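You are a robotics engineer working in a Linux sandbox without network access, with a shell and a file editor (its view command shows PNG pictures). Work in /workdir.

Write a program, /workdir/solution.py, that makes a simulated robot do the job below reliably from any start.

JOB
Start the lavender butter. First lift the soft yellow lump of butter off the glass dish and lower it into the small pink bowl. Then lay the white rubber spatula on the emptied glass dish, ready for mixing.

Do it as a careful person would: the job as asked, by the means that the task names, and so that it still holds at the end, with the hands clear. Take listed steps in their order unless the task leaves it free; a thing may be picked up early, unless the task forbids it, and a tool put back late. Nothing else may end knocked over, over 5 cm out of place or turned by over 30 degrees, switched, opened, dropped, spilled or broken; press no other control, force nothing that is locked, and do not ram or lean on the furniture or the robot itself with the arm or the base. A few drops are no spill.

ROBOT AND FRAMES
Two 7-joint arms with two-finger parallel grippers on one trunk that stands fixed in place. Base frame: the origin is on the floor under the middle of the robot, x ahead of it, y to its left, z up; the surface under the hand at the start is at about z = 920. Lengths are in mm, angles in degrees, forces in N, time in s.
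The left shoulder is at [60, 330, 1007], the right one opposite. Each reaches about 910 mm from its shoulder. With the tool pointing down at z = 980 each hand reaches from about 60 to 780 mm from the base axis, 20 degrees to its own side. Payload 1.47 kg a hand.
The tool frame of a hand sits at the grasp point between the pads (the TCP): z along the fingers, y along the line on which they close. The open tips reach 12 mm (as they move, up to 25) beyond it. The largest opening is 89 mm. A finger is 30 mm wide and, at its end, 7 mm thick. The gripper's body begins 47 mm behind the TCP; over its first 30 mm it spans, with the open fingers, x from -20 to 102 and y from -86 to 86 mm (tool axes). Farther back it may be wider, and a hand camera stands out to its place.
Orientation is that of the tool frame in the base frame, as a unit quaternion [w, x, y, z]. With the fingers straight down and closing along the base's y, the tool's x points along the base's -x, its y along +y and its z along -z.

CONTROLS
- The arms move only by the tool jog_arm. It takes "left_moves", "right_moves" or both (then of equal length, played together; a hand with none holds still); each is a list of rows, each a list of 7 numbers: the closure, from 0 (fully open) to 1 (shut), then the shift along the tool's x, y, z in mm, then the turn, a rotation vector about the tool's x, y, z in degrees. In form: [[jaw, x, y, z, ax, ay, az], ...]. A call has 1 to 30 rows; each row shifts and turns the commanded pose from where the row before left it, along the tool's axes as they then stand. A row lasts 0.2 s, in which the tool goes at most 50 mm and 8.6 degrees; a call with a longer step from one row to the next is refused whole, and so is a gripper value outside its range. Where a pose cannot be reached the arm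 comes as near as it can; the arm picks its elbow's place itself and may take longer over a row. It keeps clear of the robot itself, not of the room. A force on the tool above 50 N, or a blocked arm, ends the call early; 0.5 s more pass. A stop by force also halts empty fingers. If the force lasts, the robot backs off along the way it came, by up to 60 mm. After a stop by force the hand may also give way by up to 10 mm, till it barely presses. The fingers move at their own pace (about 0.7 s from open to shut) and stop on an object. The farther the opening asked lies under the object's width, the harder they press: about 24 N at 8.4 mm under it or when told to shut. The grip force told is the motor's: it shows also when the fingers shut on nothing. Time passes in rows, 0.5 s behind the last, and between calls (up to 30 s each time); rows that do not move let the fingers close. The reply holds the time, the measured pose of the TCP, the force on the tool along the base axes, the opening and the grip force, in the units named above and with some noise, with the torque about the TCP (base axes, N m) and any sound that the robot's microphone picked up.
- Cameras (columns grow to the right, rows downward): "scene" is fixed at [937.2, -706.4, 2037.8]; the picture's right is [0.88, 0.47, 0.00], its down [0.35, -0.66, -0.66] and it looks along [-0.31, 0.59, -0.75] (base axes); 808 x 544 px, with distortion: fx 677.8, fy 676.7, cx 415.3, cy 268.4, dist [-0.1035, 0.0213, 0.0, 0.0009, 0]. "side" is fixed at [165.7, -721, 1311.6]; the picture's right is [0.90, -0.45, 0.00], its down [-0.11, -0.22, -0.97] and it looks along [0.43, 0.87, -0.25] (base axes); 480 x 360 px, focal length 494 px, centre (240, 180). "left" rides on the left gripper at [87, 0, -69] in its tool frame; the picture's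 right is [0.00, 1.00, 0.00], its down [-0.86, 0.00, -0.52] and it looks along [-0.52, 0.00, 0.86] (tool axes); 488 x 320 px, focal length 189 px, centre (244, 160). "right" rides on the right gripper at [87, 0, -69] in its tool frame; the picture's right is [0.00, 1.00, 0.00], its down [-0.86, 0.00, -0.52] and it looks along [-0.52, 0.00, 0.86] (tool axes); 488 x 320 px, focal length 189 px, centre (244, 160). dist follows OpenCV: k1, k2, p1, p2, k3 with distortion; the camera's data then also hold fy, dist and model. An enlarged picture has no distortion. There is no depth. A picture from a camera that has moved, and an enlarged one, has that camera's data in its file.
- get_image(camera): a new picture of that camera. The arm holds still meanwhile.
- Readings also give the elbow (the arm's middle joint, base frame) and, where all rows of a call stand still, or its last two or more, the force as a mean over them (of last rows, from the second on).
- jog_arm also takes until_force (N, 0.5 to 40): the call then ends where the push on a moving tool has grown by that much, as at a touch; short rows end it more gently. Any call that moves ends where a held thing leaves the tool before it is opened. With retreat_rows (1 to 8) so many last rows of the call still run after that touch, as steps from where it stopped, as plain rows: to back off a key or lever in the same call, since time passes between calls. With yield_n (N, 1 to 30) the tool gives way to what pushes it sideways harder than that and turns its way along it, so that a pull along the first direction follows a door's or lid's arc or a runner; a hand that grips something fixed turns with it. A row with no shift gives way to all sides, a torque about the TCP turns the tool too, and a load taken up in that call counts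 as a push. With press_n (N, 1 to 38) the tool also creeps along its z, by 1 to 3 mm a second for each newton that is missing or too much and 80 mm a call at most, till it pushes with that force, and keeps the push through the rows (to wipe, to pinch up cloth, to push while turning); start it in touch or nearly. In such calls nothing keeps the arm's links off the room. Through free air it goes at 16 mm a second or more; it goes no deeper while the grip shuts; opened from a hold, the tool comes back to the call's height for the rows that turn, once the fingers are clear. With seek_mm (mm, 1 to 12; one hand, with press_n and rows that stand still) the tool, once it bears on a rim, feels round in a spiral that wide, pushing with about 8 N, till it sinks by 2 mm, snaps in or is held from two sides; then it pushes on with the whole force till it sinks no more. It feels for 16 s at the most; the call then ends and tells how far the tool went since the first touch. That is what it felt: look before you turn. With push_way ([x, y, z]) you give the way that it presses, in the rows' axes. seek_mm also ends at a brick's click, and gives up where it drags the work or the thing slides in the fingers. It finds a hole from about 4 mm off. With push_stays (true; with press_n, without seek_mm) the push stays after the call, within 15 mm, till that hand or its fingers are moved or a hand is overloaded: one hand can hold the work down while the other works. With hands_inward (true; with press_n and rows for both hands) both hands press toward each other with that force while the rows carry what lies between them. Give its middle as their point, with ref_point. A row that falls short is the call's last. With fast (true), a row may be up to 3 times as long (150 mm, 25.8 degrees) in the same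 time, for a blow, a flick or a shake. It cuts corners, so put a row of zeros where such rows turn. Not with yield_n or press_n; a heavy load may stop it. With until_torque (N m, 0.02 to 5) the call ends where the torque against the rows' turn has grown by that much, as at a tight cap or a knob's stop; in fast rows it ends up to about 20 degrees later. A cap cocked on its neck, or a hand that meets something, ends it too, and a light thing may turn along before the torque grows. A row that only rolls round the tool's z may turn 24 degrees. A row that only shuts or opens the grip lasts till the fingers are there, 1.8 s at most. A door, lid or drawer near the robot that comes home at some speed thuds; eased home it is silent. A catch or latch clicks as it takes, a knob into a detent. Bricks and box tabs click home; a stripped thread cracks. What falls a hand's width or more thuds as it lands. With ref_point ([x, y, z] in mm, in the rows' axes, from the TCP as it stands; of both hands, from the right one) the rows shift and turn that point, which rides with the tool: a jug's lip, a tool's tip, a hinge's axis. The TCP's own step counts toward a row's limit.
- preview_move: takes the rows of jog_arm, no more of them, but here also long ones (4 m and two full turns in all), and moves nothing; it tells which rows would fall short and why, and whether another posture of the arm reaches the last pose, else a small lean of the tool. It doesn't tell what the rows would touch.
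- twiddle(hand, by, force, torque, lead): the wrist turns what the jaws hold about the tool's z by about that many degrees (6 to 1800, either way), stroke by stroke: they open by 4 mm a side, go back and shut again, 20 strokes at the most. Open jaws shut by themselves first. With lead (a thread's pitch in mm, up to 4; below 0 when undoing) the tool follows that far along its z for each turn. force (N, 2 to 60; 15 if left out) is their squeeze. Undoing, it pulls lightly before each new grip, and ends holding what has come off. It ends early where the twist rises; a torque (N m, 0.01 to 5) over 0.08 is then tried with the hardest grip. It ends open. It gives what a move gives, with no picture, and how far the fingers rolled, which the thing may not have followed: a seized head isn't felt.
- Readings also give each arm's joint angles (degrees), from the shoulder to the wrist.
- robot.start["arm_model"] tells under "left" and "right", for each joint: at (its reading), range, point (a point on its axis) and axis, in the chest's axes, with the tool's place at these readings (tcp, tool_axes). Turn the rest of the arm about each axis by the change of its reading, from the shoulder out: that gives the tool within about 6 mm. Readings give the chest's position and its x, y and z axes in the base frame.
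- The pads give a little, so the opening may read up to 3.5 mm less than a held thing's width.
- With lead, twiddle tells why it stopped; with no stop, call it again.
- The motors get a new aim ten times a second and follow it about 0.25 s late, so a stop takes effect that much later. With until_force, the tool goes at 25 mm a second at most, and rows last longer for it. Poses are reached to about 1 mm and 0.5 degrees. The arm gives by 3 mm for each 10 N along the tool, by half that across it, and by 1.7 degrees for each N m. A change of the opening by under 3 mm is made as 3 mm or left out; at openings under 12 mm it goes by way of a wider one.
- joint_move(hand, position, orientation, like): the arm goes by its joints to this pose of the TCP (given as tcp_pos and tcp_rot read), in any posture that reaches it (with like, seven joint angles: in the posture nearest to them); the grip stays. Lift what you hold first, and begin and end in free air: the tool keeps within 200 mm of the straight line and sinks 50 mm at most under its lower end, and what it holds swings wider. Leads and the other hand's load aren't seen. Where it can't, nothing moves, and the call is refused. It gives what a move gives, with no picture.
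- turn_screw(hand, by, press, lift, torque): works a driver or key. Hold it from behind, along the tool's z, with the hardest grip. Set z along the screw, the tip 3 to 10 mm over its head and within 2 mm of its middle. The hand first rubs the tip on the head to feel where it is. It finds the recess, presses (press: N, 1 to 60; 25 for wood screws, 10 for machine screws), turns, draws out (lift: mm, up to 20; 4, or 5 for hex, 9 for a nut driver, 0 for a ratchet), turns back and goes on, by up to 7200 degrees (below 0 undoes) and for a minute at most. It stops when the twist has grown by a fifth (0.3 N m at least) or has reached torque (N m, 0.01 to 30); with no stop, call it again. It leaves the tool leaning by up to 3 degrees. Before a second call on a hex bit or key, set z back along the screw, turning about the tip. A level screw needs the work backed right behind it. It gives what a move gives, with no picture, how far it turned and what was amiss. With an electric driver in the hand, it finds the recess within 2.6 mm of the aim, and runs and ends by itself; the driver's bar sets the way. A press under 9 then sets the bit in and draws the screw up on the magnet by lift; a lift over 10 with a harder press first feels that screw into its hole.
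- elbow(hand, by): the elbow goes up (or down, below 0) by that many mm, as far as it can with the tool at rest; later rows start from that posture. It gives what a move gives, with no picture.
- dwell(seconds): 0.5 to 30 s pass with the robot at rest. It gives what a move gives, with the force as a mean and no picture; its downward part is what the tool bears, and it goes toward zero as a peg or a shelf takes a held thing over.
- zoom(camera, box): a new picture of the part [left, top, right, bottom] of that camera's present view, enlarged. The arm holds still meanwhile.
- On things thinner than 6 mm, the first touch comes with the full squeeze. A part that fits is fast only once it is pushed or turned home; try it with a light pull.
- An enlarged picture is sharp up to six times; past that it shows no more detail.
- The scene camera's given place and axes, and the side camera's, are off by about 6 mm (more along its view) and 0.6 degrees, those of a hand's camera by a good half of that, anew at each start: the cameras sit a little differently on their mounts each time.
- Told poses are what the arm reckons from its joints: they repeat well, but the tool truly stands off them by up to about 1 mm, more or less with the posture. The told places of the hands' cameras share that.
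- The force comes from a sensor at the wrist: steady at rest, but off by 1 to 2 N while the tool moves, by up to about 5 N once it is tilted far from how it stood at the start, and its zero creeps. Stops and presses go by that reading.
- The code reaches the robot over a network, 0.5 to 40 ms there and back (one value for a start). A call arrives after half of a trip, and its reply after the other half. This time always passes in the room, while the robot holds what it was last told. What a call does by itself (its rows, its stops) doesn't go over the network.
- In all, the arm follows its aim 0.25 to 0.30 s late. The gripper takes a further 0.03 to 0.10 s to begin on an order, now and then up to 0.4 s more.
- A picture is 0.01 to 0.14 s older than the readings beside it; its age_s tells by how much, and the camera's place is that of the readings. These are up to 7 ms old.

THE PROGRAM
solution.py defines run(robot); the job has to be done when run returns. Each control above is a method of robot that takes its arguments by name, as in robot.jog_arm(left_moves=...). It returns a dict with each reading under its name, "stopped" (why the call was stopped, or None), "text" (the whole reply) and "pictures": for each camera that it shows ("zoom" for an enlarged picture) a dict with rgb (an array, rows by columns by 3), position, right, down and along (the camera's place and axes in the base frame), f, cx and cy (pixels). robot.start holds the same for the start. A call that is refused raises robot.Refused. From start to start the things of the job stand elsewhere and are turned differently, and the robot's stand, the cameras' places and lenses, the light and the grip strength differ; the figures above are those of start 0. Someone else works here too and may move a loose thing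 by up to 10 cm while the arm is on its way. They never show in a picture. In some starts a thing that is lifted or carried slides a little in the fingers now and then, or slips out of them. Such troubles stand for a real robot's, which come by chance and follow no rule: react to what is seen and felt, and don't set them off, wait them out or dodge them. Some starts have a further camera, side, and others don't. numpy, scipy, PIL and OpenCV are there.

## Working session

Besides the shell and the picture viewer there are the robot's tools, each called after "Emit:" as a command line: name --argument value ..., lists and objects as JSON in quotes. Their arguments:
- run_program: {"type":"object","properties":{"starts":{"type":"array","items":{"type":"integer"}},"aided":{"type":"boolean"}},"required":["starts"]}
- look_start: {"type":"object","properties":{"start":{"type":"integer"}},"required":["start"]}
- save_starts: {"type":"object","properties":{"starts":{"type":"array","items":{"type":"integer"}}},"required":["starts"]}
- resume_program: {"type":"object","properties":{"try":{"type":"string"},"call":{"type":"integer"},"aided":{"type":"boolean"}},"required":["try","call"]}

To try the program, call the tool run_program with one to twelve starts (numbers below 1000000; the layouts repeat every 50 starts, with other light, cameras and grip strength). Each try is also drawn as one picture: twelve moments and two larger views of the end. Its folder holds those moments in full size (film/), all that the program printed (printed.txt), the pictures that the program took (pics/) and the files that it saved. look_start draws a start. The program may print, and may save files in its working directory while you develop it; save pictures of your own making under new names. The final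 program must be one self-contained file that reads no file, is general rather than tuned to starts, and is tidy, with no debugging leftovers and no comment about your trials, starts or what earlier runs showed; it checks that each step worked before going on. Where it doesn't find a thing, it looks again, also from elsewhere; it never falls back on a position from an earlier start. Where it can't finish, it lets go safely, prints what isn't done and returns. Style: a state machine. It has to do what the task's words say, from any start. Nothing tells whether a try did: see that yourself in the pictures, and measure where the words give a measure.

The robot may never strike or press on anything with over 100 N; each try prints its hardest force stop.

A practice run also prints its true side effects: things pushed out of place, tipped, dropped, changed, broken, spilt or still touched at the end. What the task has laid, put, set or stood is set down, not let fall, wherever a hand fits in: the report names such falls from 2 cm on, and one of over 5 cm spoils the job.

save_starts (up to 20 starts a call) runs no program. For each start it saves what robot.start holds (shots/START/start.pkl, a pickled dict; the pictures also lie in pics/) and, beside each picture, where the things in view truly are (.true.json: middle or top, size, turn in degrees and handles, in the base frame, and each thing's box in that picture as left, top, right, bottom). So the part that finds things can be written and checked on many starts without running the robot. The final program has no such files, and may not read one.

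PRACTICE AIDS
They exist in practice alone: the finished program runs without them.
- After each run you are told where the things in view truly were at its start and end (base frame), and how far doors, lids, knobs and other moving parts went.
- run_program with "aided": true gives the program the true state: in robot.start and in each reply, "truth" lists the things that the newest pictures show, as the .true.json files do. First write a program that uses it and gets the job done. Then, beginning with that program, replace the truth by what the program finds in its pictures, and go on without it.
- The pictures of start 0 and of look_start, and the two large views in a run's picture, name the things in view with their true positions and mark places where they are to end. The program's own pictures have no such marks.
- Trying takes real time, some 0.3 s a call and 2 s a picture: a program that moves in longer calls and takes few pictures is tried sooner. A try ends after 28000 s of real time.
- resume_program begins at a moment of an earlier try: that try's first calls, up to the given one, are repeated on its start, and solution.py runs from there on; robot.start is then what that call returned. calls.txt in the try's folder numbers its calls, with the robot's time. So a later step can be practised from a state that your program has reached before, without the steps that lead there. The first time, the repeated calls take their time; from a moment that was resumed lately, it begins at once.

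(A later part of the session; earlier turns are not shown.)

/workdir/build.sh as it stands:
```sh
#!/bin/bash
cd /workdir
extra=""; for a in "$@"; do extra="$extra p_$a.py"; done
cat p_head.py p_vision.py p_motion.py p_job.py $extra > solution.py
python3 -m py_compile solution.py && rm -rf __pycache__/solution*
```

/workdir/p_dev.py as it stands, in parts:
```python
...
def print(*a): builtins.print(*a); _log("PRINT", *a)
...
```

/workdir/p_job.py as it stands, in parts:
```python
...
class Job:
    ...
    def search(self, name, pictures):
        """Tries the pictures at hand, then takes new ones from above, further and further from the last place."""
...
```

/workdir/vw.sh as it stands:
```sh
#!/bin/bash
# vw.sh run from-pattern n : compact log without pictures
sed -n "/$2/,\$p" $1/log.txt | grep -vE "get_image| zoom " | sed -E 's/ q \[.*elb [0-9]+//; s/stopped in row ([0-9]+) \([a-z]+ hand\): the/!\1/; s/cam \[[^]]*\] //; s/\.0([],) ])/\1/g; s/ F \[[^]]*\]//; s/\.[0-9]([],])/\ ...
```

```bash
cd /workdir; for s in 492 495 455; do echo == $s; ./vw.sh runs/034_start$s "DROP" 200 | grep -E "DROP|TRUE rubber|felt|tilt|plan|PRINT" | cut -c1-110 | awk '!(/plan/ && p==substr($0,1,12)){print} {p=substr($0,1,12)}'; done; grep -E "jog" runs/034_start492/log.txt | sed -n '44,52p' | sed -E 's/ F \[.*//'; grep "plan" runs/034_start492/log.txt | cut -c1-130 | sed -n '7,12p'
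```

```text
== 492
DROP spatula at 23
   TRUE rubber spatula [489, -69, 953] -53 1 [948, 959]
PRINT LAY_SPATULA: the spatula slipped out of the fingers
   plan right [490, -89, 974] -53 0 open 50 along 12  cost 1.1 0 room 35 35 top 1281 stretch 468 cpu 1.4
   felt None -27.1 pitch 0
   felt None -26.8 pitch 0
   TRUE rubber spatula [489, -68, 1025] -53 1 [1020, 1031]
   tilt -12
   plan right [485, -92, 976] -53 0 open 35 along 0  cost 0 0 room 35 35 top 1022 stretch 464 cpu 0.0
   TRUE rubber spatula [476, -81, 1007] -53 2 [1002, 1013]
   plan right [491, -83, 976] -53 0 open 35 along 0  cost 0 0 room 35 35 top 1004 stretch 473 cpu 0.0
   TRUE rubber spatula [483, -72, 1008] -53 2 [1002, 1013]
   plan right [494, -83, 976] -53 0 open 35 along 0  cost 0 0 room 35 35 top 1004 stretch 475 cpu 0.0
   TRUE rubber spatula [485, -72, 991] -53 1 [986, 996]
   TRUE rubber spatula [485, -72, 954] -53 1 [948, 959]
   felt spatula -26.1 pitch 0
   TRUE rubber spatula [485, -72, 1007] -53 1 [1002, 1013]
   TRUE rubber spatula [485, -72, 991] -53 1 [985, 997]
   TRUE rubber spatula [485, -71, 954] -53 1 [948, 960]
   felt spatula -25.7 pitch 0
== 495
DROP spatula at 31
   TRUE rubber spatula [466, -12, 954] 39 2 [947, 961]
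PRINT LAY_SPATULA: the spatula slipped out of the fingers
   plan left [488, 8, 974] 39 0 open 50 along 12  cost 1.3 0 room 35 35 top 1280 stretch 507 cpu 1.8
   felt None -4.4 pitch 0
   TRUE rubber spatula [468, -14, 954] 39 1 [947, 961]
   TRUE rubber spatula [468, -13, 1026] 39 1 [1019, 1033]
   tilt 6
   plan left [455, -3, 976] 39 0 open 35 along 0  cost 0.1 0 room 35 35 top 1044 stretch 491 cpu 0.0
   TRUE rubber spatula [444, -13, 986] 39 2 [979, 993]
   plan left [446, -18, 976] 39 0 open 35 along 0  cost 0.1 0 room 35 35 top 1004 stretch 494 cpu 0.0
   TRUE rubber spatula [434, -28, 985] 39 1 [978, 992]
   plan left [446, -18, 976] 39 0 open 35 along 0  cost 0 0 room 35 35 top 1004 stretch 494 cpu 0.0
   TRUE rubber spatula [434, -28, 970] 39 1 [963, 977]
   TRUE rubber spatula [434, -28, 955] 39 1 [948, 962]
   felt spatula -2.3 pitch 0
== 455
DROP spatula at 7
   TRUE rubber spatula [482, -22, 953] 138 1 [947, 959]
PRINT LAY_SPATULA: the spatula slipped out of the fingers
   plan right [476, -17, 974] -43 0 open 50 along 12  cost 1.2 0 room 35 35 top 1280 stretch 493 cpu 1.4
   felt None -26.5 pitch 0
   felt None -26.7 pitch 0
   TRUE rubber spatula [480, -24, 953] 138 1 [947, 959]
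   TRUE rubber spatula [480, -25, 1025] 138 1 [1019, 1030]
   tilt -12
   plan right [457, -6, 976] -40 0 open 35 along 0  cost 0.1 0 room 35 35 top 1022 stretch 486 cpu 0.0
   TRUE rubber spatula [462, -10, 1007] 140 1 [1001, 1013]
   plan right [454, -5, 976] -40 0 open 35 along 0  cost 0 0 room 35 35 top 1004 stretch 485 cpu 0.0
   TRUE rubber spatula [459, -9, 1007] 140 1 [1001, 1013]
   TRUE rubber spatula [459, -9, 991] 140 1 [985, 997]
   TRUE rubber spatula [460, -10, 954] 140 1 [948, 960]
   felt spatula -24.4 pitch 0
   TRUE rubber spatula [458, -9, 1007] 140 1 [1001, 1013]
   TRUE rubber spatula [459, -10, 991] 140 1 [985, 996]
   TRUE rubber spatula [459, -10, 954] 140 1 [949, 959]
   felt spatula -24.7 pitch 0
63 t106.5 jog l n2 f ask51 [500.9, -80.3, 1126.6] [-49.7, 25.0, 0.1] w 50.9 0.0
64 t107.5 jog l n1 f ask66 [500.9, -80.3, 1126.7] [-49.7, 25.0, 0.1] w 65.9 0.1
65 t108.8 jog l n4 f ask66 [501.9, -80.2, 1240.2] [-49.5, 25.0, -0.1] w 65.9 0.1
67 t112.4 jog l n1 f ask89 [369.9, 470.1, 1280.3] [115.3, -19.9, -0.0] w 89.0 0.0
71 t120.2 jog r n22 f ask89 [488.4, -88.0, 1048.5] [-52.7, 0.1, -0.1] w 89.0 0.0
73 t123.8 jog r n1 f ask89 [497.9, -77.6, 1047.5] [-53.2, 0.1, -0.1] w 89.0 0.1
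75 t128.0 jog r n1 f ask50 [497.2, -78.7, 1049.3] [-52.9, 0.1, 0.2] w 49.9 0.1
76 t131.2 jog r n13 f4.0 ask50 [496.4, -78.5, 985.1] [-52.9, -0.0, 0.0] w 49.9 0.1
77 t134.8 jog r n18 f2.5 ask50 [497.3, -78.4, 946.5] [-52.9, -0.0, 0.0] w 49.9 0.1
   plan left [747.0, 109.0, 950.0] -38 25 open 56.0 along 12  cost 4.2 0.0 room 35 34 top 1280 stretch 571 cpu 0.8
   plan left [753.0, 122.0, 950.0] -38 25 open 56.0 along 12  cost 2.3 0.2 room 35 30 top 1018 stretch 574 cpu 0.5
   plan left [754.0, 122.0, 950.0] -39 25 open 56.0 along 12  cost 2.3 0.3 room 35 29 top 1018 stretch 576 cpu 0.5
   plan left [486.0, -92.0, 980.0] -50 25 open 35.0 along 0.0  cost 1.1 1.0 room 35 35 top 1086 stretch 458 cpu 0.7
   plan right [490.0, -89.0, 974.0] -53 0 open 50.0 along 12  cost 1.1 0.0 room 35 35 top 1281 stretch 468 cpu 1.4
   plan right [497.0, -77.0, 974.0] -53 0 open 50.0 along 12  cost 0.0 0.0 room 35 35 top 1049 stretch 479 cpu 1.5
```

```bash
cd /workdir; python3 - <<'E'
import glob,re
out=[]
for f in sorted(glob.glob('runs/0[23]*/log.txt')):
    L=open(f).read().splitlines()
    for i,l in enumerate(L):
        m=re.search(r'plan (\w+) \[(.*?)\] (-?\d+) (\d+) open 35.0 .* room (-?\d+) (-?\d+) top (\d+)',l)
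        if m:
            z=eval(m[2])[2]; out.append((int(m[7])-z,int(m[5]),f.split('start')[1].split('/')[0])); break
out.sort()
print(len(out)); print(' '.join('%d/%d(%s)'%o for o in out))
E
```

```text
36
28/31(158) 28/32(129) 28/35(117) 28/35(153) 28/35(166) 28/35(173) 44/35(277) 45/35(110) 45/35(121) 45/35(203) 45/35(358) 46/32(271) 46/34(221) 46/35(171) 46/35(203) 46/35(208) 46/35(213) 46/35(218) 46/35(251) 46/35(266) 46/35(268) 46/35(276) 46/35(303) 46/35(364) 46/35(372) 46/35(373) 46/35(455) 46/35(495) 47/21(208) 47/35(167) 47/35(216) 47/35(262) 47/35(273) 47/35(482) 48/35(264) 106/35(492)
```

```bash
cd /workdir; cp bak/p_job_30of30.py p_job.py; ./build.sh; cmp solution.py runs/033_start49/solution.py && cmp solution.py runs/027_start400/solution.py && echo "identical to the tested program"; grep -cE "development|_log|truth|open\(" solution.py; tail -4 solution.py
```

```text
identical to the tested program
0


def run(robot):
    Job(robot).run()
```

Emit:
run_program --starts '[542,588]'

```text
start 542: the program ran to its end; ended at 117 s after 75 calls; force stops 0; side effects: none; picture: runs/035_start542/film.png
truly, at the start (base frame, mm): butter lump middle [486.0, -76.0, 938.0]; pink bowl top [515.0, 168.0, 927.0], turned -65.0 degrees; rubber spatula middle [743.0, 130.0, 928.0], turned -50.0 degrees; glass dish middle [485.0, -74.0, 935.0], turned 76.0 degrees; jar cap middle [575.0, -259.0, 1032.0], turned 117.0 degrees; teaspoon middle [375.0, 17.0, 928.0], turned -83.0 degrees; lavender sprig middle [473.0, -262.0, 924.0], turned -176.0 degrees; lavender jar middle [575.0, -259.0, 976.0], turned 117.0 degrees; dish towel middle [499.0, -354.0, 938.0], its own corners [[574.0, -317.0, 934.0], [573.0, -388.0, 927.0],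 [592.0, -387.0, 939.0], [604.0, -340.0, 926.0]], 20% lying open; small bowl middle [515.0, 168.0, 957.0], turned -65.0 degrees; corn cob middle [478.0, 448.0, 1077.0], turned -90.0 degrees
truly, at the end (base frame, mm): butter lump middle [516.0, 172.0, 943.0]; pink bowl top [517.0, 169.0, 927.0], turned -64.0 degrees; rubber spatula middle [486.0, -71.0, 953.0], turned -40.0 degrees; glass dish middle [485.0, -74.0, 935.0], turned 76.0 degrees; corn cob middle [478.0, 448.0, 1077.0], turned -90.0 degrees; corn cob middle [554.0, 476.0, 1076.0], turned 90.0 degrees; grill plate middle [592.0, 478.0, 1048.0], turned 90.0 degrees; chicken drumstick middle [629.0, 396.0, 1066.0]; chicken thigh middle [653.0, 568.0, 1066.0]; jar cap middle [575.0, -259.0, 1032.0], turned 117.0 degrees; dish towel middle [499.0, -354.0, 938.0], its own corners [[574.0, -317.0, 934.0], [573.0, -388.0, 927.0], [592.0, -387.0, 939.0], [604.0, -340.0, 926.0]], 20% lying open; electric grill middle [592.0, 478.0, 980.0], turned 90.0 degrees; chicken drumstick middle [709.0, 502.0, 1066.0]; chicken thigh middle [702.0, 391.0, 1065.0]; lavender sprig middle [473.0, -262.0, 924.0], turned -176.0 degrees; lavender jar middle [575.0, -259.0, 976.0], turned 117.0 degrees

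start 588: the program ran to its end; ended at 150 s after 89 calls; force stops 0; side effects: none; picture: runs/035_start588/film.png
truly, at the start (base frame, mm): butter lump middle [513.0, 3.0, 938.0]; pink bowl top [534.0, 208.0, 927.0], turned 90.0 degrees; rubber spatula middle [870.0, 113.0, 928.0], turned 80.0 degrees; glass dish middle [514.0, 1.0, 935.0], turned -93.0 degrees; jar cap middle [575.0, -209.0, 1032.0], turned 117.0 degrees; teaspoon middle [375.0, 67.0, 928.0], turned -83.0 degrees; lavender sprig middle [473.0, -212.0, 924.0], turned -176.0 degrees; lavender jar middle [575.0, -209.0, 976.0], turned 117.0 degrees; small bowl middle [534.0, 208.0, 957.0], turned 90.0 degrees; dish towel middle [499.0, -304.0, 938.0], its own corners [[574.0, -267.0, 934.0], [573.0, -338.0, 927.0], [592.0, -337.0, 939.0], [604.0, -289.0, 926.0]], 20% lying open
truly, at the end (base frame, mm): butter lump middle [533.0, 214.0, 943.0]; pink bowl top [534.0, 210.0, 927.0], turned 89.0 degrees; rubber spatula middle [507.0, 9.0, 953.0], turned -40.0 degrees; glass dish middle [515.0, 0.0, 935.0], turned -93.0 degrees; corn cob middle [478.0, 498.0, 1077.0], turned -90.0 degrees; corn cob middle [554.0, 526.0, 1076.0], turned 90.0 degrees; grill plate middle [592.0, 528.0, 1048.0], turned 90.0 degrees; chicken drumstick middle [629.0, 447.0, 1066.0]; chicken thigh middle [652.0, 618.0, 1066.0]; electric grill middle [592.0, 528.0, 980.0], turned 90.0 degrees; chicken thigh middle [702.0, 441.0, 1065.0]; dish towel middle [499.0, -304.0, 938.0], its own corners [[574.0, -267.0, 934.0], [573.0, -338.0, 927.0], [592.0, -337.0, 939.0], [604.0, -289.0, 926.0]], 20% lying open; chicken drumstick middle [709.0, 552.0, 1066.0]; jar cap middle [575.0, -209.0, 1032.0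], turned 117.0 degrees; large mug middle [676.0, -360.0, 982.0], turned -54.0 degrees; lavender sprig middle [473.0, -212.0, 924.0], turned -176.0 degrees
```

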